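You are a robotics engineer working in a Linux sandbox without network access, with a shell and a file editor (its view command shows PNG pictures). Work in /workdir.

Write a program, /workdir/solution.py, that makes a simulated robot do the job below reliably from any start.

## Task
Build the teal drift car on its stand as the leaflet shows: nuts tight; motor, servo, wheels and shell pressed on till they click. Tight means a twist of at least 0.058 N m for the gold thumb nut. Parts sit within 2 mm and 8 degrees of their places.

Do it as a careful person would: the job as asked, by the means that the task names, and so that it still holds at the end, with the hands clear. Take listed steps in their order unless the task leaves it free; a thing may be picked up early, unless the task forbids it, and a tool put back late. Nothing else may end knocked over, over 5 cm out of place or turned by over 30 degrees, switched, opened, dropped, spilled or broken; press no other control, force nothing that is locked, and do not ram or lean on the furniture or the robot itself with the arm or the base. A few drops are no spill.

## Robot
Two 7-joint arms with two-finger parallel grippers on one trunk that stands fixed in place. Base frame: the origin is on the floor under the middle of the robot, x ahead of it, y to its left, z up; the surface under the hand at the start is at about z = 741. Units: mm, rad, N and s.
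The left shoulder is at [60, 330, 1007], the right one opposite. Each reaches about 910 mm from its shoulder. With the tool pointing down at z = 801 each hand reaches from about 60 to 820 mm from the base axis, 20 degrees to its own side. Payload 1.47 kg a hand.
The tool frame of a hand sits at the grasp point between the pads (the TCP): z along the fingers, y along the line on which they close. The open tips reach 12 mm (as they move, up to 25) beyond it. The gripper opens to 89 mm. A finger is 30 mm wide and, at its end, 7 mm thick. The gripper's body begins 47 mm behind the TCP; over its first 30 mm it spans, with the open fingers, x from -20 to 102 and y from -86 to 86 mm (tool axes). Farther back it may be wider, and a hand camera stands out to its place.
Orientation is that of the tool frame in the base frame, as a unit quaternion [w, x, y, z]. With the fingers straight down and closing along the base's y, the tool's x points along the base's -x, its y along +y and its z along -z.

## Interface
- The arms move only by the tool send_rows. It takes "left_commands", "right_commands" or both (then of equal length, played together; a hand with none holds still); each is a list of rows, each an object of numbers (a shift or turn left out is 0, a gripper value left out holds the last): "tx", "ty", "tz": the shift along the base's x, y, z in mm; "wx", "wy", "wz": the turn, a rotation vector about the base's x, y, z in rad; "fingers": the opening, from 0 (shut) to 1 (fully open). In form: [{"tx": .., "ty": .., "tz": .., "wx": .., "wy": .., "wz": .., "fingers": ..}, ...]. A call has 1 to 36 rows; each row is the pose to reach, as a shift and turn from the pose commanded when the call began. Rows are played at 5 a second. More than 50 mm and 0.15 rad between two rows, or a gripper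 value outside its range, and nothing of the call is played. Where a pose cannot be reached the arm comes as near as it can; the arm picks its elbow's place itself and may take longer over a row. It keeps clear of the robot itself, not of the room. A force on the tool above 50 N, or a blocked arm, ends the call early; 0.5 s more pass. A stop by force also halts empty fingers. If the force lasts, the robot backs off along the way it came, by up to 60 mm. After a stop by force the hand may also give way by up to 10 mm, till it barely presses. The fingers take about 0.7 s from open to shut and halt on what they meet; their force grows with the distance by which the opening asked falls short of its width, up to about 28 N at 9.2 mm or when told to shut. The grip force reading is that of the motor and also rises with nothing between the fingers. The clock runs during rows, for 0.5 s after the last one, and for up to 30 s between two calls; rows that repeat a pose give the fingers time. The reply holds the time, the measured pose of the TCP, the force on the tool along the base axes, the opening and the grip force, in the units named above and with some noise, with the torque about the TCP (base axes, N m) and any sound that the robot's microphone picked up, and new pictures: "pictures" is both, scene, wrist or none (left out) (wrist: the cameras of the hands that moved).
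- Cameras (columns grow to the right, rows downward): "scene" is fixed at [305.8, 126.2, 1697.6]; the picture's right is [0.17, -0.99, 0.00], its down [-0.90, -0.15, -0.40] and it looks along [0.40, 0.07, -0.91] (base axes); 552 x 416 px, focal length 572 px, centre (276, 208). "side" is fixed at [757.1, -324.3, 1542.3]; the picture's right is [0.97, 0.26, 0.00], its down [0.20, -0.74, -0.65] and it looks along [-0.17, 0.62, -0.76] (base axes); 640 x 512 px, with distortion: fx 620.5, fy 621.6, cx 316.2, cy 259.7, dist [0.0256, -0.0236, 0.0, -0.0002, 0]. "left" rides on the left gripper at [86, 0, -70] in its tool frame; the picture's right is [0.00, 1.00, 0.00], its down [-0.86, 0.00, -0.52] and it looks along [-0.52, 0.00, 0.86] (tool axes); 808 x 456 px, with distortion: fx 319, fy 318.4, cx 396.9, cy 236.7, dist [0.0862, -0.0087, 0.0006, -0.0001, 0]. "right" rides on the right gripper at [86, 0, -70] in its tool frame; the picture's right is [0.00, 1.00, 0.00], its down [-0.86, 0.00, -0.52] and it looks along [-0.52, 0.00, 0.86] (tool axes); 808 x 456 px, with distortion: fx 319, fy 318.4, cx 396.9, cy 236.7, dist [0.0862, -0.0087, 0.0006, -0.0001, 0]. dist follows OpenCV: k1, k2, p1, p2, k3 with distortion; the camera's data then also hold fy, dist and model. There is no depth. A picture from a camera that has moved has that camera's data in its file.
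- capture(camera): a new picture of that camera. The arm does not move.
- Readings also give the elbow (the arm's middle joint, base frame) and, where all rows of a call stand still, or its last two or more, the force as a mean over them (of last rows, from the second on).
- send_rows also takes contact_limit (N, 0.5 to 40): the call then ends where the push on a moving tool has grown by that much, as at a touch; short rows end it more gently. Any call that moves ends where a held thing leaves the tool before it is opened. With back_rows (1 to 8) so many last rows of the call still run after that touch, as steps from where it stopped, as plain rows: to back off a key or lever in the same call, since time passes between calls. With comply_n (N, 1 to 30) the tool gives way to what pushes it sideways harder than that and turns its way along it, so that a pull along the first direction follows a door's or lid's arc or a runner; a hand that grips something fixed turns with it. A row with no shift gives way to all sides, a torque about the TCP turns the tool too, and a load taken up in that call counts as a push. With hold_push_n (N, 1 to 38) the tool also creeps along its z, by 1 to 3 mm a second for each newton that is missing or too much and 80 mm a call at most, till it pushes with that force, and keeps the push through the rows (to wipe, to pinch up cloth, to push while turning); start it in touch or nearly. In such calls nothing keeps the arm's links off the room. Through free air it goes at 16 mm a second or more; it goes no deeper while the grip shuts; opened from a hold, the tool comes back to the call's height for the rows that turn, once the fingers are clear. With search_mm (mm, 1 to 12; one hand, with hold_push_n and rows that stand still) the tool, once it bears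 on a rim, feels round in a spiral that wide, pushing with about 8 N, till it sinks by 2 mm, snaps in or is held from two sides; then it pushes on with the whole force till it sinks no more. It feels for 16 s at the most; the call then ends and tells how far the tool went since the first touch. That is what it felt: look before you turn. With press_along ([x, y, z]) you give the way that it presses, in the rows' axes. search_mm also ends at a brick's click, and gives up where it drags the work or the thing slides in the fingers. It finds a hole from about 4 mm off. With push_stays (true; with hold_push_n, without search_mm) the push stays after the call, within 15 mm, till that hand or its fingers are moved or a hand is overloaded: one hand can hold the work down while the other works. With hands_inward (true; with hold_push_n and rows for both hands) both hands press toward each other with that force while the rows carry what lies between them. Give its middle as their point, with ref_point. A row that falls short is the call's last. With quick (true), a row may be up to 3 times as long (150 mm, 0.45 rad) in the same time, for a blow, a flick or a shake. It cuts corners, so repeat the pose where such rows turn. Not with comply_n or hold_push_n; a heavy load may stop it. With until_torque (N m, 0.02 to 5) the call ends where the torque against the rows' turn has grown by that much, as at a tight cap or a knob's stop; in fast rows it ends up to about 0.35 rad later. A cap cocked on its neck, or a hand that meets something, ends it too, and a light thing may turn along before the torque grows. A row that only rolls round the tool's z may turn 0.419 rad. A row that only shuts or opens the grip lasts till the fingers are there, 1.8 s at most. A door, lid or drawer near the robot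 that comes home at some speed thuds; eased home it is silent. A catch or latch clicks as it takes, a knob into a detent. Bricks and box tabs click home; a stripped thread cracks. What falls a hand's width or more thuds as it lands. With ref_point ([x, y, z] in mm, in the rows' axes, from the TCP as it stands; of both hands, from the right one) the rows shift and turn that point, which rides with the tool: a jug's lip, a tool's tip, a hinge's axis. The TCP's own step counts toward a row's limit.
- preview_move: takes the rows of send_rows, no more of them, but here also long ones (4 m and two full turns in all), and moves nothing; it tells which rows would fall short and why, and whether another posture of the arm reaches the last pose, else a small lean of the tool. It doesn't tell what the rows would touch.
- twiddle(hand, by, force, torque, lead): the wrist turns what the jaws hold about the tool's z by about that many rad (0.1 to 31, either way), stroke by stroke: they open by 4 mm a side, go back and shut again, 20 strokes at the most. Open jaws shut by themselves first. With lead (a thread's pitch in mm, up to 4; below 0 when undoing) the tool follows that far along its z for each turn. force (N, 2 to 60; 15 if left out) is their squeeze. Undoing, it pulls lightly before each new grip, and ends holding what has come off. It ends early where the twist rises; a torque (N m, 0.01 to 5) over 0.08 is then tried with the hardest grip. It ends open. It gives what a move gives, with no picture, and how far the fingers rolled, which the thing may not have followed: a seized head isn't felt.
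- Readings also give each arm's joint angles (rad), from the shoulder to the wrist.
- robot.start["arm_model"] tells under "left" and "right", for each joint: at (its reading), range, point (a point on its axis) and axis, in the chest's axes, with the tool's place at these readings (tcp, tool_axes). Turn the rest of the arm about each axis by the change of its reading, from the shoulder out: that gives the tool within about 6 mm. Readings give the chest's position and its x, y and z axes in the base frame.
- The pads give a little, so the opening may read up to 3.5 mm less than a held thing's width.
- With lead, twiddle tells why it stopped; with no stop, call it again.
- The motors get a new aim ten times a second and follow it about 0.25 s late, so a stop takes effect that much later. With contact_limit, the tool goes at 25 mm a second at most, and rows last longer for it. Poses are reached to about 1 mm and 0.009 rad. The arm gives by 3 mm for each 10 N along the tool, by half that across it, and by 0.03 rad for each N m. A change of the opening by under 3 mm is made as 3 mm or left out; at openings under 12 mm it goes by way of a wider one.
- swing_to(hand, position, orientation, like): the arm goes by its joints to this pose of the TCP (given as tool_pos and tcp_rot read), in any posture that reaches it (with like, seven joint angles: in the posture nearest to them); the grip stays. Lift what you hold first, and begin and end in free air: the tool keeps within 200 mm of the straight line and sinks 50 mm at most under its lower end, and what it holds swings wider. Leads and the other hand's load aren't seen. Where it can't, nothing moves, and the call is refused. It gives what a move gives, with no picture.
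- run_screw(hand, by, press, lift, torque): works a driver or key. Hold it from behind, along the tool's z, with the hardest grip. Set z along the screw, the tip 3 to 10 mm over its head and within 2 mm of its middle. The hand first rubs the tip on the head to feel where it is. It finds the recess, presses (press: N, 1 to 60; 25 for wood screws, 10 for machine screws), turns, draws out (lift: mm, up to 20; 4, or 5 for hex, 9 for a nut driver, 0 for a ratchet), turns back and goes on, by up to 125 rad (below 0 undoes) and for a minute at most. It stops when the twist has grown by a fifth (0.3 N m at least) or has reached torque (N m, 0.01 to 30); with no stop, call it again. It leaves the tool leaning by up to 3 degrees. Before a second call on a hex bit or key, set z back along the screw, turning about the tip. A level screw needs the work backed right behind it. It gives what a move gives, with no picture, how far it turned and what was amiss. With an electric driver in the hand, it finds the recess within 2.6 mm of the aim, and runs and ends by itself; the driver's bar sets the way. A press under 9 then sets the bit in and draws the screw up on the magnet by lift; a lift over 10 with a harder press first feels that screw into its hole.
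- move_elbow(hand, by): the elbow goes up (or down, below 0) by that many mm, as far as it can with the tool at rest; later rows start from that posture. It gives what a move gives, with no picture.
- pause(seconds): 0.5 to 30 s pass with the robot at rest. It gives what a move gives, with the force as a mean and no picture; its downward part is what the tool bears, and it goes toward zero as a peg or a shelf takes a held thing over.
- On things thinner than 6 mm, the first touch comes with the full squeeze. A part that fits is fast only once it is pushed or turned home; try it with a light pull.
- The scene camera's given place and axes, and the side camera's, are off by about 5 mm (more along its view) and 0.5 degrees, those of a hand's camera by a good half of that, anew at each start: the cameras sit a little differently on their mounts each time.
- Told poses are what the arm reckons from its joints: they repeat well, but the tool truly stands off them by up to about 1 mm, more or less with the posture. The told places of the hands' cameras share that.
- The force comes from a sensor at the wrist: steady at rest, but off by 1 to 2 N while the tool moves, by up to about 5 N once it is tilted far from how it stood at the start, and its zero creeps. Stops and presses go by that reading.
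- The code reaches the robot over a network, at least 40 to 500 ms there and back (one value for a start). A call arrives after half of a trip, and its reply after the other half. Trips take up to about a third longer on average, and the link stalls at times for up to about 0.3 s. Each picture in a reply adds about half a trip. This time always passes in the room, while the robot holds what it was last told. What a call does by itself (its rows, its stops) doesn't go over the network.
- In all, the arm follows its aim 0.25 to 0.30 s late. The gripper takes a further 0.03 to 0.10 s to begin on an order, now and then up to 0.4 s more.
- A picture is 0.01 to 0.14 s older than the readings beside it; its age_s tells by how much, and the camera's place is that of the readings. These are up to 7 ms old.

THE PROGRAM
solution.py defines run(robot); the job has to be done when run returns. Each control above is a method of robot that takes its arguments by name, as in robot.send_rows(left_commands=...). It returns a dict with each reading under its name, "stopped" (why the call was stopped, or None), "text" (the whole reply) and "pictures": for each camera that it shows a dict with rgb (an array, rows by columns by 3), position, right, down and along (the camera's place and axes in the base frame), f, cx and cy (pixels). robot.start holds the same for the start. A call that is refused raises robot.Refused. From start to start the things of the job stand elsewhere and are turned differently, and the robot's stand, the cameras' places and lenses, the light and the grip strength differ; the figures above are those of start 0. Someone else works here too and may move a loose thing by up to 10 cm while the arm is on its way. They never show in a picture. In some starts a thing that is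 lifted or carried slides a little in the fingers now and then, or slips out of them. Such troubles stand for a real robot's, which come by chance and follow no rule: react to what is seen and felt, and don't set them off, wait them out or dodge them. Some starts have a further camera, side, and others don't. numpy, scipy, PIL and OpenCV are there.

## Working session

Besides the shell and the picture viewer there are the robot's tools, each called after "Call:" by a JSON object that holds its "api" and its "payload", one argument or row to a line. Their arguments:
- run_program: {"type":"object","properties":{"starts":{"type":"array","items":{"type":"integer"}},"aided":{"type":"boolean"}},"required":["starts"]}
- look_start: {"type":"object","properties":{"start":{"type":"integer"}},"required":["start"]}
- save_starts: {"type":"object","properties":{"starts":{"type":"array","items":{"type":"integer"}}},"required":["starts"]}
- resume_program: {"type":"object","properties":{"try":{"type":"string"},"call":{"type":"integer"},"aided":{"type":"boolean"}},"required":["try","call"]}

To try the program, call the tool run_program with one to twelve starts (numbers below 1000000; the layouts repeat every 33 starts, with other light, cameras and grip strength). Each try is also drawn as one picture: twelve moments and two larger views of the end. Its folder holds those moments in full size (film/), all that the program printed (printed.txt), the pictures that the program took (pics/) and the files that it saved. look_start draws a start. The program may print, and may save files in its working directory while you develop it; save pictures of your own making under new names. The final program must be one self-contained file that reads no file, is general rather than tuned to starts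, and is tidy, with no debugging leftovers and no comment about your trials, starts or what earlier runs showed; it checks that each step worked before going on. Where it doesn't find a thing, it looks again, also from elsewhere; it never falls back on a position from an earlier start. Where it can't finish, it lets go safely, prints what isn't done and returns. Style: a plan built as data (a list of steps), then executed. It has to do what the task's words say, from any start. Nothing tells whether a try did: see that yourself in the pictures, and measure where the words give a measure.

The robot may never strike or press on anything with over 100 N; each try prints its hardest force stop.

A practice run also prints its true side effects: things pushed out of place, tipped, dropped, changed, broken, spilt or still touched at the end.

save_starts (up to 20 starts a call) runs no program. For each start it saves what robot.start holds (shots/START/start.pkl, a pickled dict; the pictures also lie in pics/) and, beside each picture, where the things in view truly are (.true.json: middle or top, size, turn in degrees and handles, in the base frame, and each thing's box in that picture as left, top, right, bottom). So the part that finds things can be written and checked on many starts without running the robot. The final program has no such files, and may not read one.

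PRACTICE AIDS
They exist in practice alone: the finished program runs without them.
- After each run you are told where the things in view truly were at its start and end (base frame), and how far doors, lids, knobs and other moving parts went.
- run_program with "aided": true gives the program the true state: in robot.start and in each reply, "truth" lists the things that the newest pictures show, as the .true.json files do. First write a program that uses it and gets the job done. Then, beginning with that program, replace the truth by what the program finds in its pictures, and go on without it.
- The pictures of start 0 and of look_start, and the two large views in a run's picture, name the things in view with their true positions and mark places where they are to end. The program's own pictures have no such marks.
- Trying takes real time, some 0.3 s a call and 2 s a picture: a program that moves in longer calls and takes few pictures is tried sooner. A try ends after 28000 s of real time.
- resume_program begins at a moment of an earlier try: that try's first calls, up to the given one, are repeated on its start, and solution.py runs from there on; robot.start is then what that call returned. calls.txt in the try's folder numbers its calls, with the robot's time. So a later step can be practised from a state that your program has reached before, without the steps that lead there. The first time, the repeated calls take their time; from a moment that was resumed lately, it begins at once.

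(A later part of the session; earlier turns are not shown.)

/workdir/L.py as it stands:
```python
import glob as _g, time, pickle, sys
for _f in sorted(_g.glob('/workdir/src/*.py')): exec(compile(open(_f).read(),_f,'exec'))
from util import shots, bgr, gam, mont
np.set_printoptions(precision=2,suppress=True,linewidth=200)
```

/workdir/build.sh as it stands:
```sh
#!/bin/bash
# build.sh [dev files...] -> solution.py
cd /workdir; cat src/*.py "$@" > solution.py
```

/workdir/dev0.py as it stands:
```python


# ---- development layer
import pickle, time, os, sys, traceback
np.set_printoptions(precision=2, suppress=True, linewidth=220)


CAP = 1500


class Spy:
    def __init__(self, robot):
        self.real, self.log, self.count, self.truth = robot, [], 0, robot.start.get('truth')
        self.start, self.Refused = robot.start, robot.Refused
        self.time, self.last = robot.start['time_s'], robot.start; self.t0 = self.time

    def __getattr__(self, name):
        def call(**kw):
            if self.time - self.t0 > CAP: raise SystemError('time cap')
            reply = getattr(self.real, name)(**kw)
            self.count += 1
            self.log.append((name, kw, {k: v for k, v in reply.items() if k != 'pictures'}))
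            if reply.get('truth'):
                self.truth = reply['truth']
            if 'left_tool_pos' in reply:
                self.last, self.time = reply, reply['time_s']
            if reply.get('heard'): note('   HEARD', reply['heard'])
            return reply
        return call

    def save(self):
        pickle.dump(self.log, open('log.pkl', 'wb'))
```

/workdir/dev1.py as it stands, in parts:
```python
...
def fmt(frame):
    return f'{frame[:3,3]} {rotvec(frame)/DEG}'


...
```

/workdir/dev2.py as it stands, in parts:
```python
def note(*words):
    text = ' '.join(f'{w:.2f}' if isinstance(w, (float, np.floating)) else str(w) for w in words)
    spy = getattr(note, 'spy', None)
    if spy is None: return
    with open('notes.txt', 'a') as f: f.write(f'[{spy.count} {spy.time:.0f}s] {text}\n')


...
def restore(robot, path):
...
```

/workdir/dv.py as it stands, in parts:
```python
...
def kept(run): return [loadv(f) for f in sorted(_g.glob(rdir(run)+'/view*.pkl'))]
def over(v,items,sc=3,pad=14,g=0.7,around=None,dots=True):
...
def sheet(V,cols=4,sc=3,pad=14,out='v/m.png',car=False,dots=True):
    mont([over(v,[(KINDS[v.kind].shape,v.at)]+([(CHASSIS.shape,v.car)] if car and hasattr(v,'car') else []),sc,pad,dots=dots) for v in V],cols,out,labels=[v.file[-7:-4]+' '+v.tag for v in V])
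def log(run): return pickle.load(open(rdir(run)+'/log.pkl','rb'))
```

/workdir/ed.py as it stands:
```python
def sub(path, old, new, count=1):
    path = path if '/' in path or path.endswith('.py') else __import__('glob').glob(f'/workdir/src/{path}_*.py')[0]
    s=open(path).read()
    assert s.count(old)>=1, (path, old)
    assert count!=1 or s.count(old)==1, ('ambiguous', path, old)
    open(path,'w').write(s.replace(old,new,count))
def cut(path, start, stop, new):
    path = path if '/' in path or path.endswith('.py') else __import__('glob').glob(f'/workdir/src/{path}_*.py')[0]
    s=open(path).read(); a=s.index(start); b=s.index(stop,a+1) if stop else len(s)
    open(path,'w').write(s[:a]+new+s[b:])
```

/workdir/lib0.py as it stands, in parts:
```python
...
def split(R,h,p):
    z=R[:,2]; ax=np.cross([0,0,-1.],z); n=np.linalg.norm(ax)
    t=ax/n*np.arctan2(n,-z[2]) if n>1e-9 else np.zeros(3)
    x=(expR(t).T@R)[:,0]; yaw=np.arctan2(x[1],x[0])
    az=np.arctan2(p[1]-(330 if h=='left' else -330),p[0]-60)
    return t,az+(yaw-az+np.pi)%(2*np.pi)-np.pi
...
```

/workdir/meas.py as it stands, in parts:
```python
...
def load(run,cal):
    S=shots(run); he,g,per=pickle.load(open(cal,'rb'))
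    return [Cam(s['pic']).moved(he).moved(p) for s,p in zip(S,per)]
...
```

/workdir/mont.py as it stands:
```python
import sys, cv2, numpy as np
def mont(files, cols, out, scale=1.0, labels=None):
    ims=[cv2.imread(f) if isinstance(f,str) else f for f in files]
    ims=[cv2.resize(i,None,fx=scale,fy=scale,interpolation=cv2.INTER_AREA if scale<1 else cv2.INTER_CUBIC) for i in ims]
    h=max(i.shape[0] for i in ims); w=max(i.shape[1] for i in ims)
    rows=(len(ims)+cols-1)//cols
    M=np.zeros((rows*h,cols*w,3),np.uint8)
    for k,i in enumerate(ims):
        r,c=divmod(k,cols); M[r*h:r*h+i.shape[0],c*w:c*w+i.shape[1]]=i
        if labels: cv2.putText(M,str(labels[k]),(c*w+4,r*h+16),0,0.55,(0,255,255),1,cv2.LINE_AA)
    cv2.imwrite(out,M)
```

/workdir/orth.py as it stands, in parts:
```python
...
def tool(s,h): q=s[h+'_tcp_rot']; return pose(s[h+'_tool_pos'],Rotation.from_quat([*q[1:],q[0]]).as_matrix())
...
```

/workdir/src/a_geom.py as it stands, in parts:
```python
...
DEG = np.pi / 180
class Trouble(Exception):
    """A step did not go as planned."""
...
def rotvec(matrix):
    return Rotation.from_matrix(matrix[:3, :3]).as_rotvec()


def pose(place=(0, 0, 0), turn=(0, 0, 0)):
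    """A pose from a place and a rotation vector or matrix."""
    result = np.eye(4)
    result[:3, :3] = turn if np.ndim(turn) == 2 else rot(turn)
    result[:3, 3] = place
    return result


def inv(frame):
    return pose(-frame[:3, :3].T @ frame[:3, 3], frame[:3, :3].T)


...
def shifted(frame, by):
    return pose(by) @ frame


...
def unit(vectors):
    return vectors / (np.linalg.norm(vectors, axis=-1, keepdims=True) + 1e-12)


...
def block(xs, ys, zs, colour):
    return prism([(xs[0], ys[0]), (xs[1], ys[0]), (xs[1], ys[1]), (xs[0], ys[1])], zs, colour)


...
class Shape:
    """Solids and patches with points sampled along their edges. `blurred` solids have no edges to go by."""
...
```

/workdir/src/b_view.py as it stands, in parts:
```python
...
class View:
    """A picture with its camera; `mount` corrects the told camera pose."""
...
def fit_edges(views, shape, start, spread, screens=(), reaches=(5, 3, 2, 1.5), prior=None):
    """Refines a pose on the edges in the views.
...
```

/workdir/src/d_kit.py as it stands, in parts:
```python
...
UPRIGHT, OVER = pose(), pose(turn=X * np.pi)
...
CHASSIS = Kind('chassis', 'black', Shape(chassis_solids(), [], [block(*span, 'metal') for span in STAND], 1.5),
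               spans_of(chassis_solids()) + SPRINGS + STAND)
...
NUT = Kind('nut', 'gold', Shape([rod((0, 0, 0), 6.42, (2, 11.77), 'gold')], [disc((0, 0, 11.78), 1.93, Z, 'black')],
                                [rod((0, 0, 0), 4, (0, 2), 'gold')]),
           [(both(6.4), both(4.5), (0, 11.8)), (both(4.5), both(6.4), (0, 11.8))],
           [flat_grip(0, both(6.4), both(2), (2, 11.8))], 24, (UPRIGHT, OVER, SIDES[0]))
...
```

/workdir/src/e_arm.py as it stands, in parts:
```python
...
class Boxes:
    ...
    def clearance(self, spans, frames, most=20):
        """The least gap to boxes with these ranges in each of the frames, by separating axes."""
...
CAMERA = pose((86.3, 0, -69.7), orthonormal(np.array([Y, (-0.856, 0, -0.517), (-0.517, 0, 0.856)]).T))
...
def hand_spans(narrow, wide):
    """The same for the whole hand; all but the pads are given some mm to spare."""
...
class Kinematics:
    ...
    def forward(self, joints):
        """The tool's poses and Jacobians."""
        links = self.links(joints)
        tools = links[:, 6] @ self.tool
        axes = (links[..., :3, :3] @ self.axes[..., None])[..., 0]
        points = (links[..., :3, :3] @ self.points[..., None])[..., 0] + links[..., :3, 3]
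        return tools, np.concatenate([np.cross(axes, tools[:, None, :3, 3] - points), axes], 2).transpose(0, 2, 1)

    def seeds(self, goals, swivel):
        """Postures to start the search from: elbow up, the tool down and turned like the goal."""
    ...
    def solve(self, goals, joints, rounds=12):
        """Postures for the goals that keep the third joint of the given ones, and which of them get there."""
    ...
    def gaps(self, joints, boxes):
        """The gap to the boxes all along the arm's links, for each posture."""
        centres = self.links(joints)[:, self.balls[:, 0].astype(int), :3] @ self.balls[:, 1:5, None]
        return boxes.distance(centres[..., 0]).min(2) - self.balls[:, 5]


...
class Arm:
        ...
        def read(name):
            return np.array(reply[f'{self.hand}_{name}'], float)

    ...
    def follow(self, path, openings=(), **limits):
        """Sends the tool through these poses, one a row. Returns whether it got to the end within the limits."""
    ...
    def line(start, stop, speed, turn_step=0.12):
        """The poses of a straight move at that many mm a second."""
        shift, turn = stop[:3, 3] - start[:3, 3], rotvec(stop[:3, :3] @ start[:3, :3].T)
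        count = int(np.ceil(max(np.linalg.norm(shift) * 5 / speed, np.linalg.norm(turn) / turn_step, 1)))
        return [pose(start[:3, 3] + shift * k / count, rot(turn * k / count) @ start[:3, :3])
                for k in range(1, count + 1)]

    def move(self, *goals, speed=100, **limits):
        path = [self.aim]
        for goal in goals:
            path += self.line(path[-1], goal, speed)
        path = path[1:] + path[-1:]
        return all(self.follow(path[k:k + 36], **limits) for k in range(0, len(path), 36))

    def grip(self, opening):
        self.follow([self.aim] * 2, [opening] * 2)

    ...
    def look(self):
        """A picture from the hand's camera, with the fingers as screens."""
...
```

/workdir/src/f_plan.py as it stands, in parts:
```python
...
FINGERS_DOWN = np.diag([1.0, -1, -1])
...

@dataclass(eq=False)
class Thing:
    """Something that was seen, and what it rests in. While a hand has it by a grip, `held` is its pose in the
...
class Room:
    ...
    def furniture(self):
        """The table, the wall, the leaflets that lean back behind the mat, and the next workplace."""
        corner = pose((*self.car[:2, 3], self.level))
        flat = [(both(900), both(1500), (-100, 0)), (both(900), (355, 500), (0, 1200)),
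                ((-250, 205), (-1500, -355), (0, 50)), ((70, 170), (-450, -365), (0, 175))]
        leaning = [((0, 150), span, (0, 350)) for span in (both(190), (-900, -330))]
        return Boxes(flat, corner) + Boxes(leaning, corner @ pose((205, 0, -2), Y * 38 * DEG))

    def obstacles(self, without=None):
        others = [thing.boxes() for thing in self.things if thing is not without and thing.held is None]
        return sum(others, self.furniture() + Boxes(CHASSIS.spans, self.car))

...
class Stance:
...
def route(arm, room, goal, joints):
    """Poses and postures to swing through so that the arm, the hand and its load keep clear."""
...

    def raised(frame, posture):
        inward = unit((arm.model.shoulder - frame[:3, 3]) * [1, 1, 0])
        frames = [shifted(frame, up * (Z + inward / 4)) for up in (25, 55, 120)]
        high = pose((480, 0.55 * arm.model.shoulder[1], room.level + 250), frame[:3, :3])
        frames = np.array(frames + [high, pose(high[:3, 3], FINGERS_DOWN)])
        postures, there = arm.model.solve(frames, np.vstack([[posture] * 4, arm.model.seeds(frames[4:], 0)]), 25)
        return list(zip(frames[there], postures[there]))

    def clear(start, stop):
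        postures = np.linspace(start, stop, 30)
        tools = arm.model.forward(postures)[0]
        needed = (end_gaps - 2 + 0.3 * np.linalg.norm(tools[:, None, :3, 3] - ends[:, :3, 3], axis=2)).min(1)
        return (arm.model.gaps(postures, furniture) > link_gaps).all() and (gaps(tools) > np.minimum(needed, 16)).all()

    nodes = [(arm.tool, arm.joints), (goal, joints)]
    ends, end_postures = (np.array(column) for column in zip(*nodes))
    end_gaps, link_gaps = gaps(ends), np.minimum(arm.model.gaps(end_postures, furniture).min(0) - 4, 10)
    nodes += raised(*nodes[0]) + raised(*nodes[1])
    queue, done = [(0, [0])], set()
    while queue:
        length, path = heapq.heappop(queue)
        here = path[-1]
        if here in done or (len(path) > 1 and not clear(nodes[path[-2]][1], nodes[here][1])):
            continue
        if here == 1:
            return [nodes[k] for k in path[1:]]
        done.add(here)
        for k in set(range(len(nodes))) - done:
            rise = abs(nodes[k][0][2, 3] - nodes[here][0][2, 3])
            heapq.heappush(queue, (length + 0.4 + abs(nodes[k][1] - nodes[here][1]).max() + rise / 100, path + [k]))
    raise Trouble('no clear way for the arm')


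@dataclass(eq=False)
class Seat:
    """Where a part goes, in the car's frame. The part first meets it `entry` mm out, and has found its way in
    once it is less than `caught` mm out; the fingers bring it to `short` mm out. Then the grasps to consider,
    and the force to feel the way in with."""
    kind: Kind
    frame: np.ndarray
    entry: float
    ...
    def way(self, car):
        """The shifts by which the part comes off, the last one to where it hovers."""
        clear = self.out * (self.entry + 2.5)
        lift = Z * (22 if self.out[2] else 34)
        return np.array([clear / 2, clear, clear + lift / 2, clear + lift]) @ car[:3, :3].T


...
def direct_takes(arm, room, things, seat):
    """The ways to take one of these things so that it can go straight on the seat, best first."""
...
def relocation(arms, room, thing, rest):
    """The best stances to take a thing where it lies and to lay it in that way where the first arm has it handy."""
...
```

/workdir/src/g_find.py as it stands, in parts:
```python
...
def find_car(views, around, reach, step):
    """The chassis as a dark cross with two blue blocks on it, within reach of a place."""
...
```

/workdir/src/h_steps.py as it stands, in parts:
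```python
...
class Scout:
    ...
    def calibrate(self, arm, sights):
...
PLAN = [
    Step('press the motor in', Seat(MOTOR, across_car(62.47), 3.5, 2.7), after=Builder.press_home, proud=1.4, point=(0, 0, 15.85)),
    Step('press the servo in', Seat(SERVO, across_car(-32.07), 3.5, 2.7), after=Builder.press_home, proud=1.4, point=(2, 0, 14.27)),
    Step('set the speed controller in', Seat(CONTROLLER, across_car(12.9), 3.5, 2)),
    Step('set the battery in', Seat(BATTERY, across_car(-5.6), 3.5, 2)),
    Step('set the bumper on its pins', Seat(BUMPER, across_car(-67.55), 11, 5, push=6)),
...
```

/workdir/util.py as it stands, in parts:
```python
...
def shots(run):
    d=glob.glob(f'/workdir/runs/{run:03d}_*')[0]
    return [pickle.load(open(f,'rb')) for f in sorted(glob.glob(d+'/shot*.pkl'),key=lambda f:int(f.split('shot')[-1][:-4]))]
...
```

```bash
cd /workdir && cat > off.py <<'EOF'
exec(open('dv.py').read())
for _f in ('dev0.py','dev1.py'): exec(open(_f).read())
exec(open('dev2.py').read().split('real_run, real_carry')[0])
def offline(path):
    d=os.path.dirname(path); n=int(os.path.basename(path).split('_')[1]); L=log(d)
    s=int(d.split('start')[-1])
    first=pickle.load(open(sorted(_g.glob(d+'/state_*'))[0],'rb'))
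    off=0 if not os.path.exists(d+'/offset') else int(open(d+'/offset').read())
    last=next(r[2] for r in L[:n-off][::-1] if 'left_tool_pos' in r[2])
    class R: start=last; Refused=KeyError
    return restore(R(),path)
EOF
cat > t.py <<'EOF'
exec(open('off.py').read())
job,k=offline('runs/020_start4/state_0014_step0.pkl'); room=job.room; arm=job.left
seat=PLAN[k].seat; th=[t for t in room.things if t.kind is seat.kind]
tk=direct_takes(arm,room,th,seat)[0]
print(arm.joints,fmt(arm.tool)); print(tk.joints,fmt(tk.path[-1]))
arm.width=arm.opening=tk.opening
obst=room.obstacles(); spans=hand_spans(arm.width,arm.width)
for a,b in ((arm.joints,tk.joints),):
    P=np.linspace(a,b,30); T=arm.model.forward(P)[0]
    print(obst.clearance(spans,T).round(0)); print(arm.model.gaps(P,room.furniture()).min(1).round(0)); print(T[:,:3,3][::4])
for h in (0,10,25,40,55,80,120): print(h,obst.clearance(spans,shifted(tk.path[-1],h*Z)[None]))
EOF
python t.py
```

```text
[ 0.27  0.61  0.04  1.53 -0.03  1.   -1.25] [649.08 146.1  852.12] [ 127.37 -127.19    0.  ]
[ 0.45  0.7   0.    1.48  0.    0.96 -1.82] [625.51  53.74 818.07] [  75.27 -163.49   -0.02]
[ 8.  7.  8.  7.  6.  6.  5.  5.  4.  3.  1.  0.  0.  0. -0. -0. -0.  0.  1.  1.  2.  2.  2.  2.  5.  8.  9. 11. 14. 16.]
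[23. 23. 24. 24. 24. 24. 24. 24. 24. 25. 25. 25. 25. 25. 25. 26. 26. 26. 26. 26. 26. 27. 27. 27. 27. 27. 28. 28. 28. 28.]
[[648.19 145.56 851.21]
 [646.03 132.76 846.69]
 [643.57 119.98 842.16]
 [640.79 107.25 837.6 ]
 [637.7   94.56 833.03]
 [634.3   81.92 828.44]
 [630.58  69.35 823.84]
 [626.56  56.85 819.23]]
0 [16.44]
10 [16.44]
25 [16.44]
40 [20.]
55 [20.]
80 [20.]
120 [20.]
```

```bash
cd /workdir && python - <<'EOF'
from ed import *
cut('f','    def raised(frame, posture):','@dataclass(eq=False)\nclass Seat:','''    def raised(frame, posture):
        inward = unit((arm.model.shoulder - frame[:3, 3]) * [1, 1, 0])
        frames = [shifted(frame, up * Z + back * inward) for up, back in ((25, 0), (55, 0), (40, 15), (120, 30))]
        high = pose((480, 0.55 * arm.model.shoulder[1], room.level + 250), frame[:3, :3])
        frames = np.array(frames + [high, pose(high[:3, 3], FINGERS_DOWN)])
        postures, there = arm.model.solve(frames, np.vstack([[posture] * 5, arm.model.seeds(frames[5:], 0)]), 25)
        return list(zip(frames[there], postures[there]))

    def risk(start, stop):
        """Zero where the swing has all the room wanted, which is less near the two ends of the way."""
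        postures = np.linspace(start, stop, 30)
        tools = arm.model.forward(postures)[0]
        if not (arm.model.gaps(postures, furniture) > link_gaps).all():
            return np.inf
        wanted = (end_gaps - 2 + 0.3 * np.linalg.norm(tools[:, None, :3, 3] - ends[:, :3, 3], axis=2)).min(1)
        room_left = gaps(tools)
        if (room_left < np.minimum(end_gaps.min() - 2, 4)).any():
            return np.inf
        return max((np.minimum(wanted, 16) - room_left).max(), 0)

    nodes = [(arm.tool, arm.joints), (goal, joints)]
    ends, end_postures = (np.array(column) for column in zip(*nodes))
    end_gaps, link_gaps = gaps(ends), np.minimum(arm.model.gaps(end_postures, furniture).min(0) - 4, 10)
    nodes += raised(*nodes[0]) + raised(*nodes[1])
    queue, done = [(0, [0], True)], set()
    while queue:
        length, path, checked = heapq.heappop(queue)
        here = path[-1]
        if here in done or np.isinf(length):
            continue
        if not checked:
            heapq.heappush(queue, (length + risk(nodes[path[-2]][1], nodes[here][1]), path, True))
            continue
        if here == 1:
            return [nodes[k] for k in path[1:]]
        done.add(here)
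        for k in set(range(len(nodes))) - done:
            rise = abs(nodes[k][0][2, 3] - nodes[here][0][2, 3])
            cost = 0.4 + abs(nodes[k][1] - nodes[here][1]).max() + rise / 100
            heapq.heappush(queue, (length + cost, path + [k], False))
    raise Trouble('no clear way for the arm')


''')
EOF
cat > t.py <<'EOF'
exec(open('off.py').read())
for f in ('runs/020_start4/state_0014_step0.pkl',_g.glob('runs/020_start10/state_*step2.pkl')[0],_g.glob('runs/020_start3/state_*step7.pkl')[0]):
    job,k=offline(f); room=job.room; arm=job.left
    seat=PLAN[k].seat; th=[t for t in room.things if t.kind is seat.kind and not t.seat]
    tk=direct_takes(arm,room,th,seat)
    tk=tk[0] if tk and tk[0].cost<4.3 else relocation(job.arms,room,th[0],UPRIGHT)[0]
    arm.width=arm.opening=tk.opening
    t0=time.time(); r=route(arm,room,tk.path[-1],tk.joints); print(arm.tool[:3,3],[x[0][:3,3] for x in r],time.time()-t0)
V=[v for v in kept('runs/020_start10') if v.tag in('hover','near','held')][:4]+[v for v in kept('runs/020_start10') if v.tag in('hover','near','held')][6:10]
sheet(V,4,4,20)
EOF
python t.py
```

```text
[649.08 146.1  852.12] [array([649.08, 146.1 , 877.12]), array([625.51,  53.74, 873.07]), array([625.51,  53.74, 818.07])] 0.17595362663269043
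[626.96 116.92 862.37] [array([723.36, 149.25, 937.4 ]), array([752.31, 141.36, 817.4 ])] 0.20743179321289062
[636.6  126.24 875.85] [array([722.06, 163.11, 934.77]), array([751.15, 155.78, 814.77])] 0.27657389640808105
```

View /workdir/v/m.png

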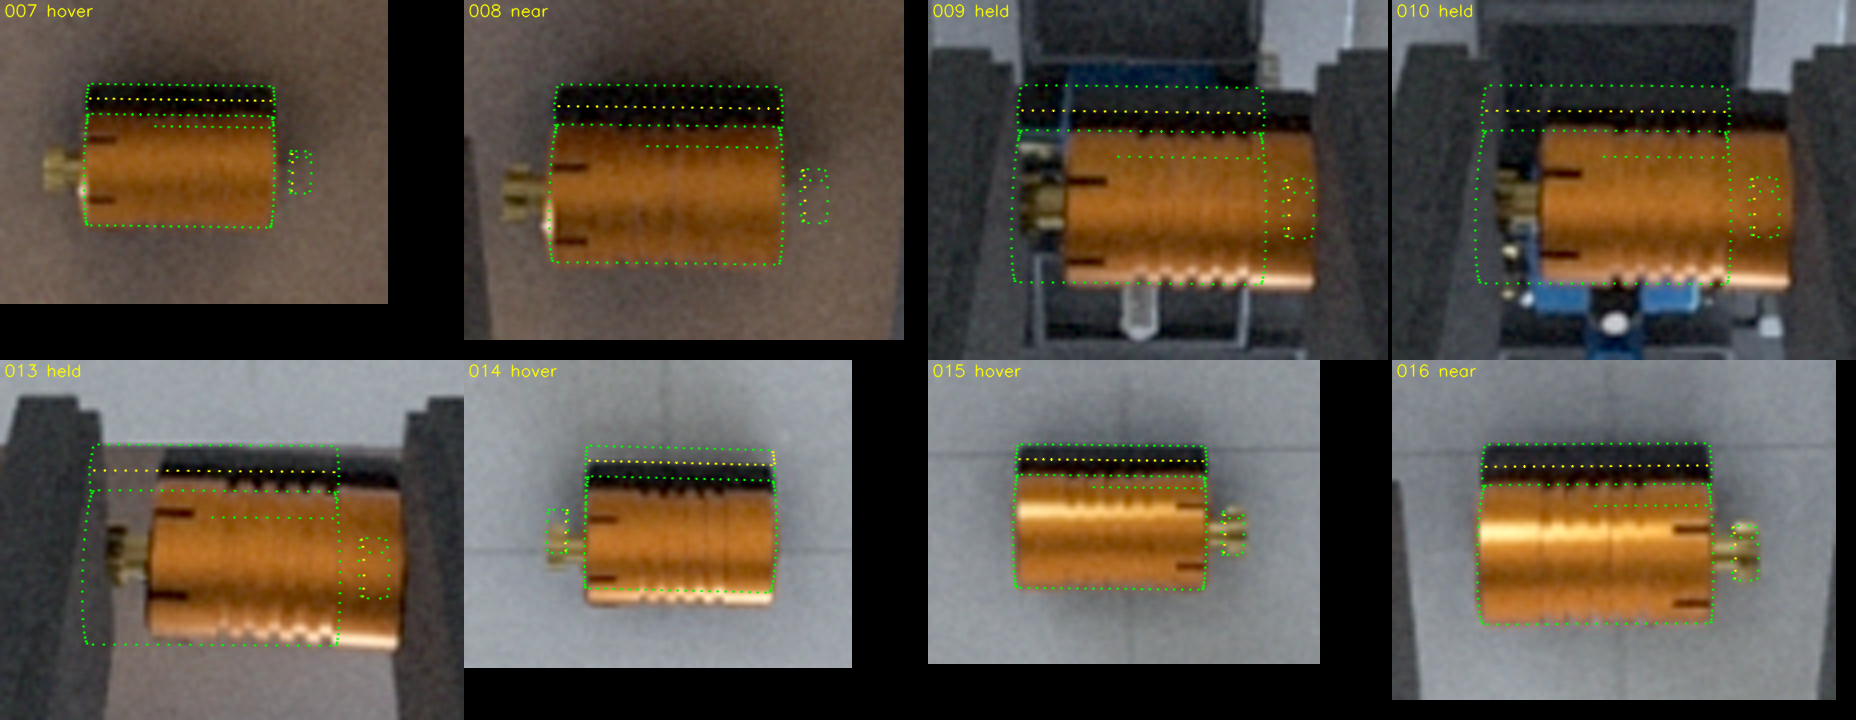

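```bash
cd /workdir && for s in 2 3 7; do echo == $s; grep -E "held|TROUBLE|felt|inspect|HEARD|==" runs/020_start$s/notes.txt | sed -e 's/^\[[0-9]* //' | cut -c1-110 | awk '/held/{h=$0;next} /felt/{if(h)print h; h=""} {print}' | grep -v -E "snap" | head -64; done
```

```text
== 2
20s] == press the motor in
49s]   held [-0.03  0.49  0.14] [ 0.1  -1.08  1.17] 0.69 0.70 28.00
52s]   felt [ 0.17 -0.27  0.58] [-0.2 -0.1  2.7] []
58s]   inspect [ 0.47 -0.28  0.6 ] 0.37 6.50 0.76 0.68
66s]   inspect [ 0.32 -0.14 -0.13] 0.38 5.20 0.57 0.62
85s] == press the servo in
106s]   held [-0.05  0.44 -0.04] [ 0.08 -0.43 -0.01] 0.79 0.65 22.70
111s]   felt [0.1  0.12 0.66] [1.  0.  3.7] []
117s]   inspect [ 1.24 -0.09  1.7 ] 0.08 1.30 0.79 0.63
131s] == set the speed controller in
146s]    HEARD thud
146s] TROUBLE the part slipped out of the fingers
192s]   held [-0.01  0.49 -0.28] [-0.03 -0.54  1.42] 0.59 0.74 26.00
195s]   felt [ 0.68 -0.19  0.08] [0.5 0.1 1.3] []
201s]   inspect [0.   0.3  1.71] 0.94 1.20 0.93 0.81
201s] == set the battery in
218s] TROUBLE the part slipped out of the fingers
263s]   held [-0.14  0.45  1.58] [-0.02  1.17 -0.22] 0.65 0.69 42.80
267s]   felt [-1.45  0.07 -0.63] [-0.7  0.2  2.4] []
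273s]   inspect [0.44 0.26 0.38] 0.32 3.10 0.84 0.70
273s] == set the bumper on its pins
300s]   held [-0.26  0.52 -0.34] [-0.21  3.81  3.23] 0.68 0.81 42.00
306s]   felt [-0.25  0.12  5.62] [ 0.4 -1.   4.9] []
310s]   felt [-0.95 -0.01  8.52] [-1.8  0.3  4.8] []
316s]   felt [0.85 0.26 8.42] [0.3 0.3 6.2] []
320s]   felt [-0.12 -0.58  8.12] [ 0.8 -1.1  5.2] []
328s]   felt [-0.39  0.62  2.02] [ 1.6 -1.2  3.7] []
334s]   inspect [-0.53 -0.12 -0.43] 0.16 1.50 0.82 0.79
334s] == set the top deck on its studs
359s]   held [-0.07  0.41  0.05] [-0.12  0.22  0.72] 0.90 0.77 56.30
362s]   felt [-0.15  0.02  6.01] [ 0.  -0.1  0.4] []
368s]   inspect [-0.19  1.05  1.81] 0.21 1.00 0.78 0.74
368s] == tighten the front nut
392s]   held [-0.04  0.37 -0.42] [0.03 0.23 0.01] 0.74 0.60 12.90
396s]   felt [0.27 0.22 5.2 ] [ 0.3 -0.7  2.7] []
402s]   inspect [-0.59 -0.18  0.33] 0.70 1.40 0.65 0.52
641s] TROUBLE the nut does not come tight
809s]   inspect [-0.06 -0.86 -0.5 ] 0.49 0.70 0.76 0.53
809s] == tighten the rear nut
833s]   held [-0.03  0.46 -0.42] [ 0.05  0.65 -0.01] 0.88 0.72 12.90
838s]   felt [0.14 0.12 5.04] [ 0.5 -0.9  3. ] []
843s]   inspect [-0.56  0.02  0.12] 0.54 0.80 1.00 0.57
1277s] TROUBLE the nut does not come tight
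1401s]   inspect [-0.59 -0.07  0.24] 0.63 0.90 0.92 0.58
1401s] == press the front right wheel on
1424s]   held [ 0.05  0.33 -0.38] [ 0.    0.09 -0.12] 0.94 0.76 24.90
1427s]   felt [-0.43  0.39 -0.26] [-0.3  1.4  0.1] []
1439s]   inspect [0.02 0.21 0.02] 0.19 0.40 1.00 0.73
1439s] == press the rear right wheel on
1460s]   held [ 0.01  0.3  -0.04] [ 0.   -0.25 -0.1 ] 0.92 0.73 24.90
1464s]   felt [0.81 0.73 0.04] [0.  2.6 0.1] []
1474s]   inspect [ 0.05  0.29 -0.  ] 0.25 0.40 1.00 0.75
1474s] == press the front left wheel on
== 3
27s] == press the motor in
61s]   held [-0.12  0.27  0.59] [-0.03  0.48  1.06] 0.66 0.70 28.10
66s]   felt [0.09 0.12 1.51] [-0.4 -0.1  5.1] []
73s]   inspect [ 0.55 -0.13  0.7 ] 0.14 0.50 0.65 0.72
90s] == press the servo in
114s]   held [-0.07  0.22 -1.04] [ 0.01 -0.48  0.25] 0.63 0.61 22.90
119s]   felt [0.36 0.11 1.49] [1.1 0.2 4. ] []
126s]   inspect [1.06 0.33 1.07] 0.39 1.60 0.83 0.61
142s] == set the speed controller in
167s]   held [-0.01  0.22 -0.19] [ 0.05 -0.8   0.04] 0.60 0.79 25.90
171s]   felt [0.38 0.11 0.63] [-0.3 -0.3  1.7] []
177s]   inspect [-1.05 -0.07  0.15] 1.00 1.80 0.88 0.81
177s] == set the battery in
202s]   held [-0.16 -0.16  0.26] [-0.1   1.46  1.3 ] 0.51 0.52 42.80
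205s]   felt [ 0.18 -0.02  0.34] [-0.8  0.3  2.8] []
212s]   inspect [ 0.69 -0.31  1.11] 0.31 0.40 0.78 0.63
212s] == set the bumper on its pins
240s]   held [-0.22  0.05  0.27] [ 0.01  3.01 -0.11] 0.75 0.80 41.90
247s]   felt [-0.79  0.49 -0.12] [ 2.8 -1.   1.7] []
254s]   inspect [-0.81  0.26 -0.99] 0.28 0.80 0.93 0.83
254s] == set the top deck on its studs
278s]   held [-0.05 -0.21 -0.14] [-0.03  0.28  0.56] 0.70 0.82 16.00
282s]   felt [ 0.08 -0.42  6.07] [ 0.2 -0.5  0. ] []
289s]   inspect [-0.11 -0.23  0.38] 0.32 2.00 0.84 0.75
289s] == tighten the front nut
360s] TROUBLE the part slipped out of the fingers
419s]   held [-0.01  0.11  0.1 ] [0.01 1.41 0.02] 0.64 0.69 12.80
424s]   felt [-0.2  0.1  5. ] [0.3 0.2 2.9] []
431s]   inspect [ 0.17  0.88 -0.17] 0.65 0.70 0.70 0.58
670s] TROUBLE the nut does not come tight
765s]   inspect [-0.53  0.42 -0.07] 0.53 0.20 0.71 0.49
765s] == tighten the rear nut
774s] TROUBLE no clear way for the arm
812s] TROUBLE no clear way for the arm
852s] TROUBLE no clear way for the arm
892s] TROUBLE no clear way for the arm
933s] TROUBLE no clear way for the arm
976s] TROUBLE no clear way for the arm
== 7
22s] == press the motor in
52s]   held [-0.08  0.37  0.45] [0.14 1.04 0.14] 0.70 0.71 28.10
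56s]   felt [-0.12 -0.18  0.45] [-0.2  0.6  5. ] []
63s]   inspect [ 0.88 -0.13  0.52] 0.48 1.20 0.61 0.70
78s] == press the servo in
104s]   held [-0.06  0.35 -0.29] [-0.01  0.02  1.04] 0.67 0.66 23.00
109s]   felt [0.13 0.3  1.51] [ 0.4 -0.7  4.9] []
115s]   inspect [0.82 0.2  1.24] 0.18 0.60 0.83 0.61
131s] == set the speed controller in
154s]   held [-0.05  0.35 -0.05] [ 0.04 -0.37  0.58] 0.69 0.76 25.90
157s]   felt [ 0.37  0.33 -0.37] [ 0.1 -0.1  0.7] []
163s]   inspect [-0.4   0.43  1.48] 1.19 1.00 0.88 0.81
163s] == set the battery in
187s]   held [-0.24  0.17  0.56] [ 0.    2.91 -0.32] 0.74 0.66 42.80
191s]   felt [-1.09  0.27 -0.34] [ 0.7 -0.3  2. ] []
197s]   inspect [0.18 0.36 1.03] 0.54 1.60 0.89 0.65
197s] == set the bumper on its pins
227s]   held [-0.02  0.2   0.03] [ 0.03  0.85 -0.28] 0.70 0.82 42.10
231s]   felt [ 0.14 -0.03  0.16] [0.  0.1 0.3] []
237s]   inspect [-0.24 -0.22 -0.84] 0.32 1.70 0.96 0.81
237s] == set the top deck on its studs
258s]   held [0.08 0.28 0.04] [-0.   -0.04  0.42] 0.83 0.81 15.80
262s]   felt [ 0.36 -0.11  6.  ] [ 0.  -0.2  0.2] []
268s]   inspect [-0.05  0.   -0.01] 0.04 2.00 0.83 0.75
268s] == tighten the front nut
292s]   held [-0.05  0.26  0.11] [0.04 1.75 0.02] 0.74 0.69 13.00
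296s]   felt [-0.22  0.14  4.77] [ 1.  -0.8  2.5] []
303s]   inspect [ 0.08  1.32 -0.78] 0.71 0.50 0.78 0.61
526s] TROUBLE the nut does not come tight
749s]   inspect [-0.72  0.43 -0.24] 0.59 0.80 0.76 0.52
749s] == tighten the rear nut
772s]   held [-0.01  0.42 -1.2 ] [ 0.09 -0.08 -0.01] 0.86 0.75 13.30
776s]   felt [0.23 0.04 4.69] [-1.  -0.1  2.8] []
782s]   inspect [-0.45  0.02  0.32] 0.55 1.00 1.00 0.63
1219s] TROUBLE the nut does not come tight
```

```bash
cd /workdir && ls runs/020_start9/pics | head -20; cat util.py; cat > t.py <<'EOF'
exec(open('off.py').read())
P=shots('runs/020_start9') if 0 else None
import json
from PIL import Image
def picviews(d,cam='left'):
    V=[]
    for f in sorted(_g.glob(d+f'/pics/*_{cam}.json')):
        j=json.load(open(f)); j['rgb']=np.array(Image.open(f[:-5]+'.png')); V.append(j)
    return V
V=picviews('runs/020_start9'); print(len(V),{k:v for k,v in V[0].items() if k!='rgb'})
EOF
python t.py
```

```text
000_left.json
000_left.png
000_right.json
000_right.png
000_scene.json
000_scene.png
000_side.json
000_side.png
001_scene.json
001_scene.png
005_left.json
005_left.png
007_left.json
007_left.png
009_left.json
009_left.png
012_left.json
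012_left.png
014_left.json
014_left.png
import pickle,glob,cv2,numpy as np
from mont import mont
def shots(run):
    d=glob.glob(f'/workdir/runs/{run:03d}_*')[0]
    return [pickle.load(open(f,'rb')) for f in sorted(glob.glob(d+'/shot*.pkl'),key=lambda f:int(f.split('shot')[-1][:-4]))]
def bgr(s): return np.ascontiguousarray((s['pic']['rgb'] if 'pic' in s else s['rgb'])[:,:,::-1])
def gam(im,g=0.6): return (255*(im/255.)**g).astype(np.uint8)
7 {'position': [329.1, 203.6, 1174.1], 'right': [-0.0001, 1.0, 0.0005], 'down': [0.8556, -0.0001, 0.5177], 'along': [0.5177, 0.0005, -0.8556], 'f': 319.0, 'cx': 396.9, 'cy': 236.7, 'fy': 318.4, 'dist': [0.0862, -0.0087, 0.0006, -0.0001, 0], 'model': 'radial', 'age_s': 0.023}
```

```bash
cd /workdir && cat >> off.py <<'EOF'
import json
from PIL import Image
def picviews(d,cam='left'):
    V=[]
    for f in sorted(_g.glob(d+f'/pics/*_{cam}.json')):
        j=json.load(open(f)); j['rgb']=np.array(Image.open(f[:-5]+'.png')); v=View(j); v.tool=v.told@inv(CAMERA); v.file=f; V.append(v)
    return V
def fingered(v,w=88.8):
    v.screens=[(Shape([block(*span,'black') for span in hand_spans(w,w)[:10]],spacing=50),v.tool)]; return v
EOF
cat > t.py <<'EOF'
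exec(open('off.py').read())
V=[fingered(v) for v in picviews('runs/020_start9')[1:]]
m,level,c=calibrate(V,742)
for v in V: v.frame=v.told@m
car0,sh=find_car(V,(655,125,level+55),45,1); print(fmt(car0),sh)
ims=[]
for dy in (0,-1.5,-3,1.5,3):
    car,share=fit_edges(V[-2:],CHASSIS.shape,shifted(car0,dy*Y),(1,1,1,.5,.5,1),reaches=(4,3,2,1.5,1.2)); print(dy,fmt(car),share)
    if dy in(0,-3): ims+=[over(v,[(CHASSIS.shape,car)],2) for v in V[-2:]]
mont(ims,2,'v/m.png')
EOF
python t.py
```

```text
[655.54 125.12 797.06] [ 0.06 -0.02  0.09] 0.7898100172711572
0 [655.59 125.19 797.07] [ 0.08 -0.    0.06] 0.8144916540212443
-1.5 [655.59 125.18 797.07] [ 0.07 -0.    0.06] 0.8131159969673996
-3 [655.57 122.28 796.92] [-0.32 -0.11 -0.08] 0.47063281546040164
1.5 [655.59 125.19 797.07] [ 0.08 -0.    0.06] 0.8127369219105383
3 [655.54 127.98 796.91] [ 0.45 -0.18  0.06] 0.47009841029523086
```

View /workdir/v/m.png

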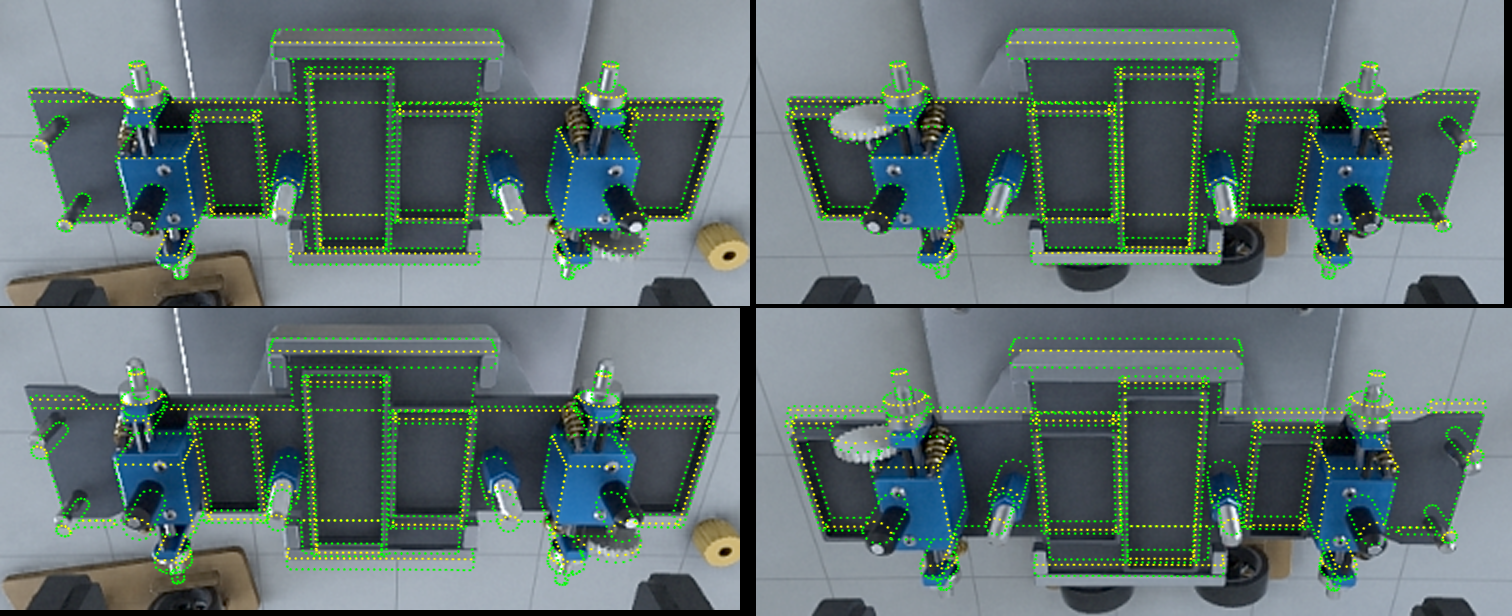

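```bash
cd /workdir && cat > exp.py <<'EOF'


def experiment(robot):
    job, k = restore(robot, '/workdir/runs/020_start2/state_0281_screw.pkl')
    arm, room, step = job.left, job.room, PLAN[6]
    thing = next(t for t in room.things if t.seat is step.seat); grip = NUT.grips[0]
    goal = shifted(arm.aim, -Z * (step.seat.entry + 2.5 + 22))
    def R(a): return goal @ pose(turn=Z * a)
    def roll(): return rotvec(inv(goal) @ arm.tool)[2]
    last = [0, robot.time]
    def show(tag):
        tz = arm.torque[2]; t = robot.time
        arm.look(); n = [t for t in robot.truth if 'nut' in t['name'] and t['centre'][2] > 800]
        yaw = n[0]['yaw'] if n else 0
        note(tag, f'dt {t-last[1]:.1f} roll {roll():.2f} tz {tz:.2f} turned {(last[0]-yaw)%360*DEG:.2f}', n[0]['foot_top_z'] if n else None, (arm.tool-goal)[:3,3], arm.width, (arm.stopped or '')[:70], arm.sounds); last[:] = yaw, robot.time
    def stroke(low, stop, squeeze, pace):
        first, last = R(low), R(stop)
        back, forth = arm.line(arm.aim, first, 100, 0.4), arm.line(first, last, 100, pace)
        arm.follow(back + [first] * 2 + forth + [last] * 2, [17.8] * (len(back) + 1) + [squeeze]); tz = arm.torque[2]
        arm.grip(17.8); return tz
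    def tw(low, by, torque=0.09, force=15):
        arm.follow(arm.line(arm.aim, R(low), 100, 0.4))
        arm.call('twiddle', True, hand='left', by=by, force=force, torque=torque, lead=0.7); arm.aim = arm.tool
        return robot.last['text'].split('chest axes')[1][55:].replace('\n', ' | ')[-110:]
    arm.move(goal, speed=25); show('down')
    for i in range(2): show(f'fast3 {stroke(-1.5, 1.5, 7.8, 0.3)}')
    for i in range(2): show(f'fast1 {stroke(-0.5, 0.5, 7.8, 0.3)}')
    for i in range(2): show(f'hard1 {stroke(-0.5, 0.5, 0, 0.3)}')
    for i in range(2): show('tw1 ' + tw(-0.5, 1.0))
    for i in range(20):
        show('tw3 ' + tw(-1.45, 2.9))
        if arm.stopped and 'twist' in arm.stopped: break
    for i in range(2):
        arm.follow(arm.line(arm.aim, R(-0.4), 100, 0.4)); show('open'); arm.grip(0); show('shut')
        for a in (-0.36, -0.32, -0.28, -0.24): arm.follow([R(a)]); show(' step')
        arm.grip(17.8); show('open')
    for i in range(2): show('tw1 ' + tw(-0.5, 1.0))
    for pace in (0.3, 0.15, 0.06):
        for sq in (7.8, 0): show(f'stroke {pace} {sq} {stroke(-0.5, 0.5, sq, pace)}')
EOF
./build.sh dev0.py dev1.py dev2.py exp.py && python -c "import solution"
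```

```text
(no output)
```

Call:
{"api": "resume_program", "payload": {
  "try": "020_start2",
  "call": 281,
  "aided": true
}}

```text
start 2: the program ran to its end; ended at 641 s after 105 calls; force stops 0; side effects: none; picture: runs/021_start2/film.png
truly, at the start (base frame, mm): green speed controller middle [432.0, 151.0, 745.0], turned -16.0 degrees; yellow battery middle [513.0, 244.0, 747.0], turned -61.0 degrees; pink foam bumper middle [765.0, 465.0, 747.0], turned -36.0 degrees; red top deck middle [680.0, 72.0, 754.0], turned -120.0 degrees; orange kit motor middle [550.0, 140.0, 750.0], turned -116.0 degrees; blue steering servo middle [663.0, 284.0, 749.0], turned 61.0 degrees; gold thumb nut middle [759.0, 369.0, 748.0], turned 22.0 degrees; gold thumb nut middle [448.0, -11.0, 746.0], turned 179.0 degrees; white-spoked kit wheel middle [563.0, 345.0, 758.0], turned -12.0 degrees; white-spoked kit wheel middle [606.0, 335.0, 758.0], turned -12.0 degrees; white-spoked kit wheel middle [590.0, 13.0, 758.0], turned -176.0 degrees; white-spoked kit wheel middle [634.0, 16.0, 758.0], turned -176.0 degrees; teal body shell middle [779.0, 237.0, 764.0], turned 178.0 degrees; wheel rack middle [583.0, 340.0, 746.0], turned -102.0 degrees; wheel rack middle [611.0, 14.0, 746.0], turned -86.0 degrees; kit chassis middle [655.0, 175.0, 810.0], turned -90.0 degrees
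truly, at the end (base frame, mm): green speed controller middle [669.0, 175.0, 804.0], turned -91.0 degrees; yellow battery middle [650.0, 175.0, 804.0], turned -91.0 degrees; pink foam bumper middle [588.0, 176.0, 804.0], turned 89.0 degrees; red top deck middle [659.0, 175.0, 812.0], turned 89.0 degrees; orange kit motor middle [718.0, 172.0, 807.0], turned -91.0 degrees; blue steering servo middle [623.0, 176.0, 806.0], turned -91.0 degrees; gold thumb nut middle [636.0, 176.0, 819.0], turned 130.0 degrees; gold thumb nut middle [448.0, -11.0, 746.0], turned 179.0 degrees; white-spoked kit wheel middle [563.0, 345.0, 758.0], turned -12.0 degrees; white-spoked kit wheel middle [606.0, 335.0, 758.0], turned -12.0 degrees; white-spoked kit wheel middle [590.0, 13.0, 758.0], turned -176.0 degrees; white-spoked kit wheel middle [634.0, 16.0, 758.0], turned -176.0 degrees; teal body shell middle [779.0, 237.0, 764.0], turned 178.0 degrees; kit chassis middle [655.0, 175.0, 810.0], turned -91.0 degrees; deck rest middle [680.0, 72.0, 747.0], turned -120.0 degrees; wheel rack middle [611.0, 14.0, 746.0], turned -86.0 degrees
```

```bash
cd /workdir; cat runs/021*/notes.txt | cut -c1-260
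```

```text
[283 410s] down dt 2.3 roll -0.00 tz 0.01 turned 3.53 [817.0, 829.0] [-0.62 -0.09 -0.09] 17.60  []
[286 417s] fast3 0.0 dt 6.3 roll 1.50 tz 0.00 turned 3.00 [817.0, 829.0] [ 0.33  0.21 -0.23] 17.90  []
[289 424s] fast3 -0.01 dt 7.0 roll 1.50 tz 0.01 turned 3.00 [816.0, 828.0] [-0.23  0.11 -0.06] 17.90  []
[292 429s] fast1 -0.01 dt 5.2 roll 0.50 tz 0.00 turned 1.01 [816.0, 828.0] [-0.39  0.08 -0.21] 17.90  []
[295 434s] fast1 -0.01 dt 5.1 roll 0.50 tz 0.01 turned 0.99 [816.0, 828.0] [0.02 0.14 0.23] 17.90  []
[298 439s] hard1 -0.01 dt 4.8 roll 0.50 tz 0.01 turned 0.99 [816.0, 828.0] [-0.36 -0.26 -0.21] 17.60  []
[301 443s] hard1 0.0 dt 4.7 roll 0.50 tz 0.00 turned 1.01 [816.0, 828.0] [ 0.18  0.07 -0.25] 17.90  []
[304 451s] tw1 ingers rolled: 0.995 | strokes: 1 dt 7.6 roll 0.50 tz 0.01 turned 0.99 [816.0, 828.0] [ 0.08  0.23 -0.34] 19.90  []
[307 459s] tw1 ingers rolled: 0.995 | strokes: 1 dt 7.9 roll 0.51 tz 0.00 turned 0.99 [816.0, 828.0] [-0.19  0.25  0.23] 19.90  []
[310 469s] tw3 ingers rolled: 2.897 | strokes: 2 dt 10.1 roll 1.45 tz 0.00 turned 2.90 [815.0, 827.0] [-0.77  1.83 -0.51] 19.60  []
[313 480s] tw3 ingers rolled: 2.897 | strokes: 2 dt 10.7 roll 1.45 tz 0.00 turned 2.90 [815.0, 827.0] [-0.74  1.31 -0.32] 19.60  []
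[316 490s] tw3 ingers rolled: 2.897 | strokes: 2 dt 10.7 roll 1.45 tz 0.00 turned 2.90 [815.0, 827.0] [-0.59  1.21  0.36] 19.90  []
[319 501s] tw3 ingers rolled: 2.897 | strokes: 2 dt 11.0 roll 1.46 tz 0.00 turned 2.90 [815.0, 827.0] [-0.79  0.94 -0.9 ] 19.90  []
[322 512s] tw3 ingers rolled: 2.897 | strokes: 2 dt 10.6 roll 1.45 tz 0.00 turned 2.90 [814.0, 826.0] [-0.37  1.33  0.22] 19.90  []
[325 523s] tw3 ingers rolled: 2.897 | strokes: 2 dt 10.7 roll 1.45 tz 0.00 turned 2.90 [814.0, 826.0] [-0.99  1.02 -0.15] 19.90  []
[328 534s] tw3 ingers rolled: 2.897 | strokes: 2 dt 11.1 roll 1.45 tz 0.00 turned 2.90 [814.0, 826.0] [-0.44  0.31 -0.59] 19.90  []
[331 544s] tw3 ingers rolled: 2.897 | strokes: 2 dt 10.6 roll 1.45 tz 0.00 turned 2.90 [813.0, 825.0] [-0.44  0.06  0.42] 19.90  []
[334 564s] tw3 ingers rolled: 2.286 | strokes: 3 | stopped: the twist at the wrist rose to the torque asked for dt 19.2 roll 0.57 tz 0.00 turned 2.81 [813.0, 825.0] [ 0.46  0.54 -0.56] 19.90 the twist at the wrist rose to the torque asked for []
[336 565s] open dt 1.4 roll -0.40 tz 0.00 turned 0.00 [813.0, 825.0] [-0.11  0.16  0.  ] 19.90  []
[338 566s] shut dt 1.4 roll -0.40 tz 0.00 turned 0.00 [813.0, 825.0] [-0.09  0.17  0.08] 12.90  []
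[340 567s]  step dt 1.0 roll -0.37 tz 0.04 turned 0.02 [813.0, 825.0] [-0.3   0.63  0.11] 12.90  []
[342 568s]  step dt 1.0 roll -0.33 tz 0.04 turned 0.00 [813.0, 825.0] [-0.27  0.7  -0.  ] 12.90  []
[344 569s]  step dt 1.0 roll -0.28 tz 0.05 turned 0.00 [813.0, 825.0] [-0.12  0.81 -0.05] 12.90  []
[346 570s]  step dt 1.1 roll -0.24 tz 0.06 turned 0.00 [813.0, 825.0] [-0.28  0.33 -0.12] 12.90  []
[348 572s] open dt 1.4 roll -0.24 tz 0.00 turned 0.00 [813.0, 825.0] [-0.27  0.34 -0.04] 17.90  []
[350 573s] open dt 1.0 roll -0.40 tz 0.00 turned 0.00 [813.0, 825.0] [-0.41  0.06  0.55] 17.90  []
[352 574s] shut dt 1.6 roll -0.40 tz -0.01 turned 0.00 [813.0, 825.0] [-0.52 -0.06  0.19] 12.90  []
[354 576s]  step dt 1.0 roll -0.36 tz 0.06 turned 0.02 [813.0, 825.0] [-0.72  0.3   0.21] 12.90  []
[356 576s]  step dt 1.0 roll -0.33 tz 0.06 turned 0.00 [813.0, 825.0] [-0.43  0.36  0.28] 12.90  []
[358 578s]  step dt 1.1 roll -0.28 tz 0.07 turned 0.00 [813.0, 825.0] [-0.44  0.33  0.26] 12.90  []
[360 579s]  step dt 1.0 roll -0.24 tz 0.05 turned 0.00 [813.0, 825.0] [-0.5   0.54  0.25] 12.90  []
[362 580s] open dt 1.4 roll -0.24 tz 0.00 turned 0.00 [813.0, 825.0] [0.09 0.14 0.26] 17.90  []
[365 593s] tw1 ingers rolled: 0.297 | strokes: 2 | stopped: the twist at the wrist rose to the torque asked for dt 13.3 roll -0.14 tz 0.00 turned 0.02 [813.0, 825.0] [-1.17 -0.25 -0.03] 20.70 the twist at the wrist rose to the torque asked for []
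[368 606s] tw1 ingers rolled: 0.175 | strokes: 2 | stopped: the twist at the wrist rose to the torque asked for dt 12.5 roll -0.08 tz 0.00 turned 0.03 [813.0, 825.0] [0.16 0.64 0.07] 20.70 the twist at the wrist rose to the torque asked for []
[371 610s] stroke 0.3 7.8 -0.01 dt 4.6 roll 0.50 tz -0.01 turned 0.03 [813.0, 825.0] [ 0.01  0.12 -0.22] 17.10  []
[374 615s] stroke 0.3 0 -0.01 dt 4.7 roll 0.50 tz 0.00 turned 0.02 [813.0, 825.0] [-0.19  0.24 -0.08] 17.90  []
[377 621s] stroke 0.15 7.8 0.0 dt 5.5 roll 0.50 tz 0.00 turned 0.00 [813.0, 825.0] [-0.46  0.37  0.02] 17.10  []
[380 626s] stroke 0.15 0 0.01 dt 5.4 roll 0.50 tz 0.01 turned 0.02 [813.0, 825.0] [-0.17  0.25  0.28] 17.90  []
[383 633s] stroke 0.06 7.8 0.01 dt 7.4 roll 0.50 tz 0.00 turned 0.00 [813.0, 825.0] [-0.35  0.27  0.49] 17.10  []
[386 641s] stroke 0.06 0 0.04 dt 7.3 roll 0.50 tz 0.00 turned 0.03 [813.0, 825.0] [-0.28  0.34 -0.06] 17.90  []
[386 641s] END cpu 1.41 wall 258.66
```

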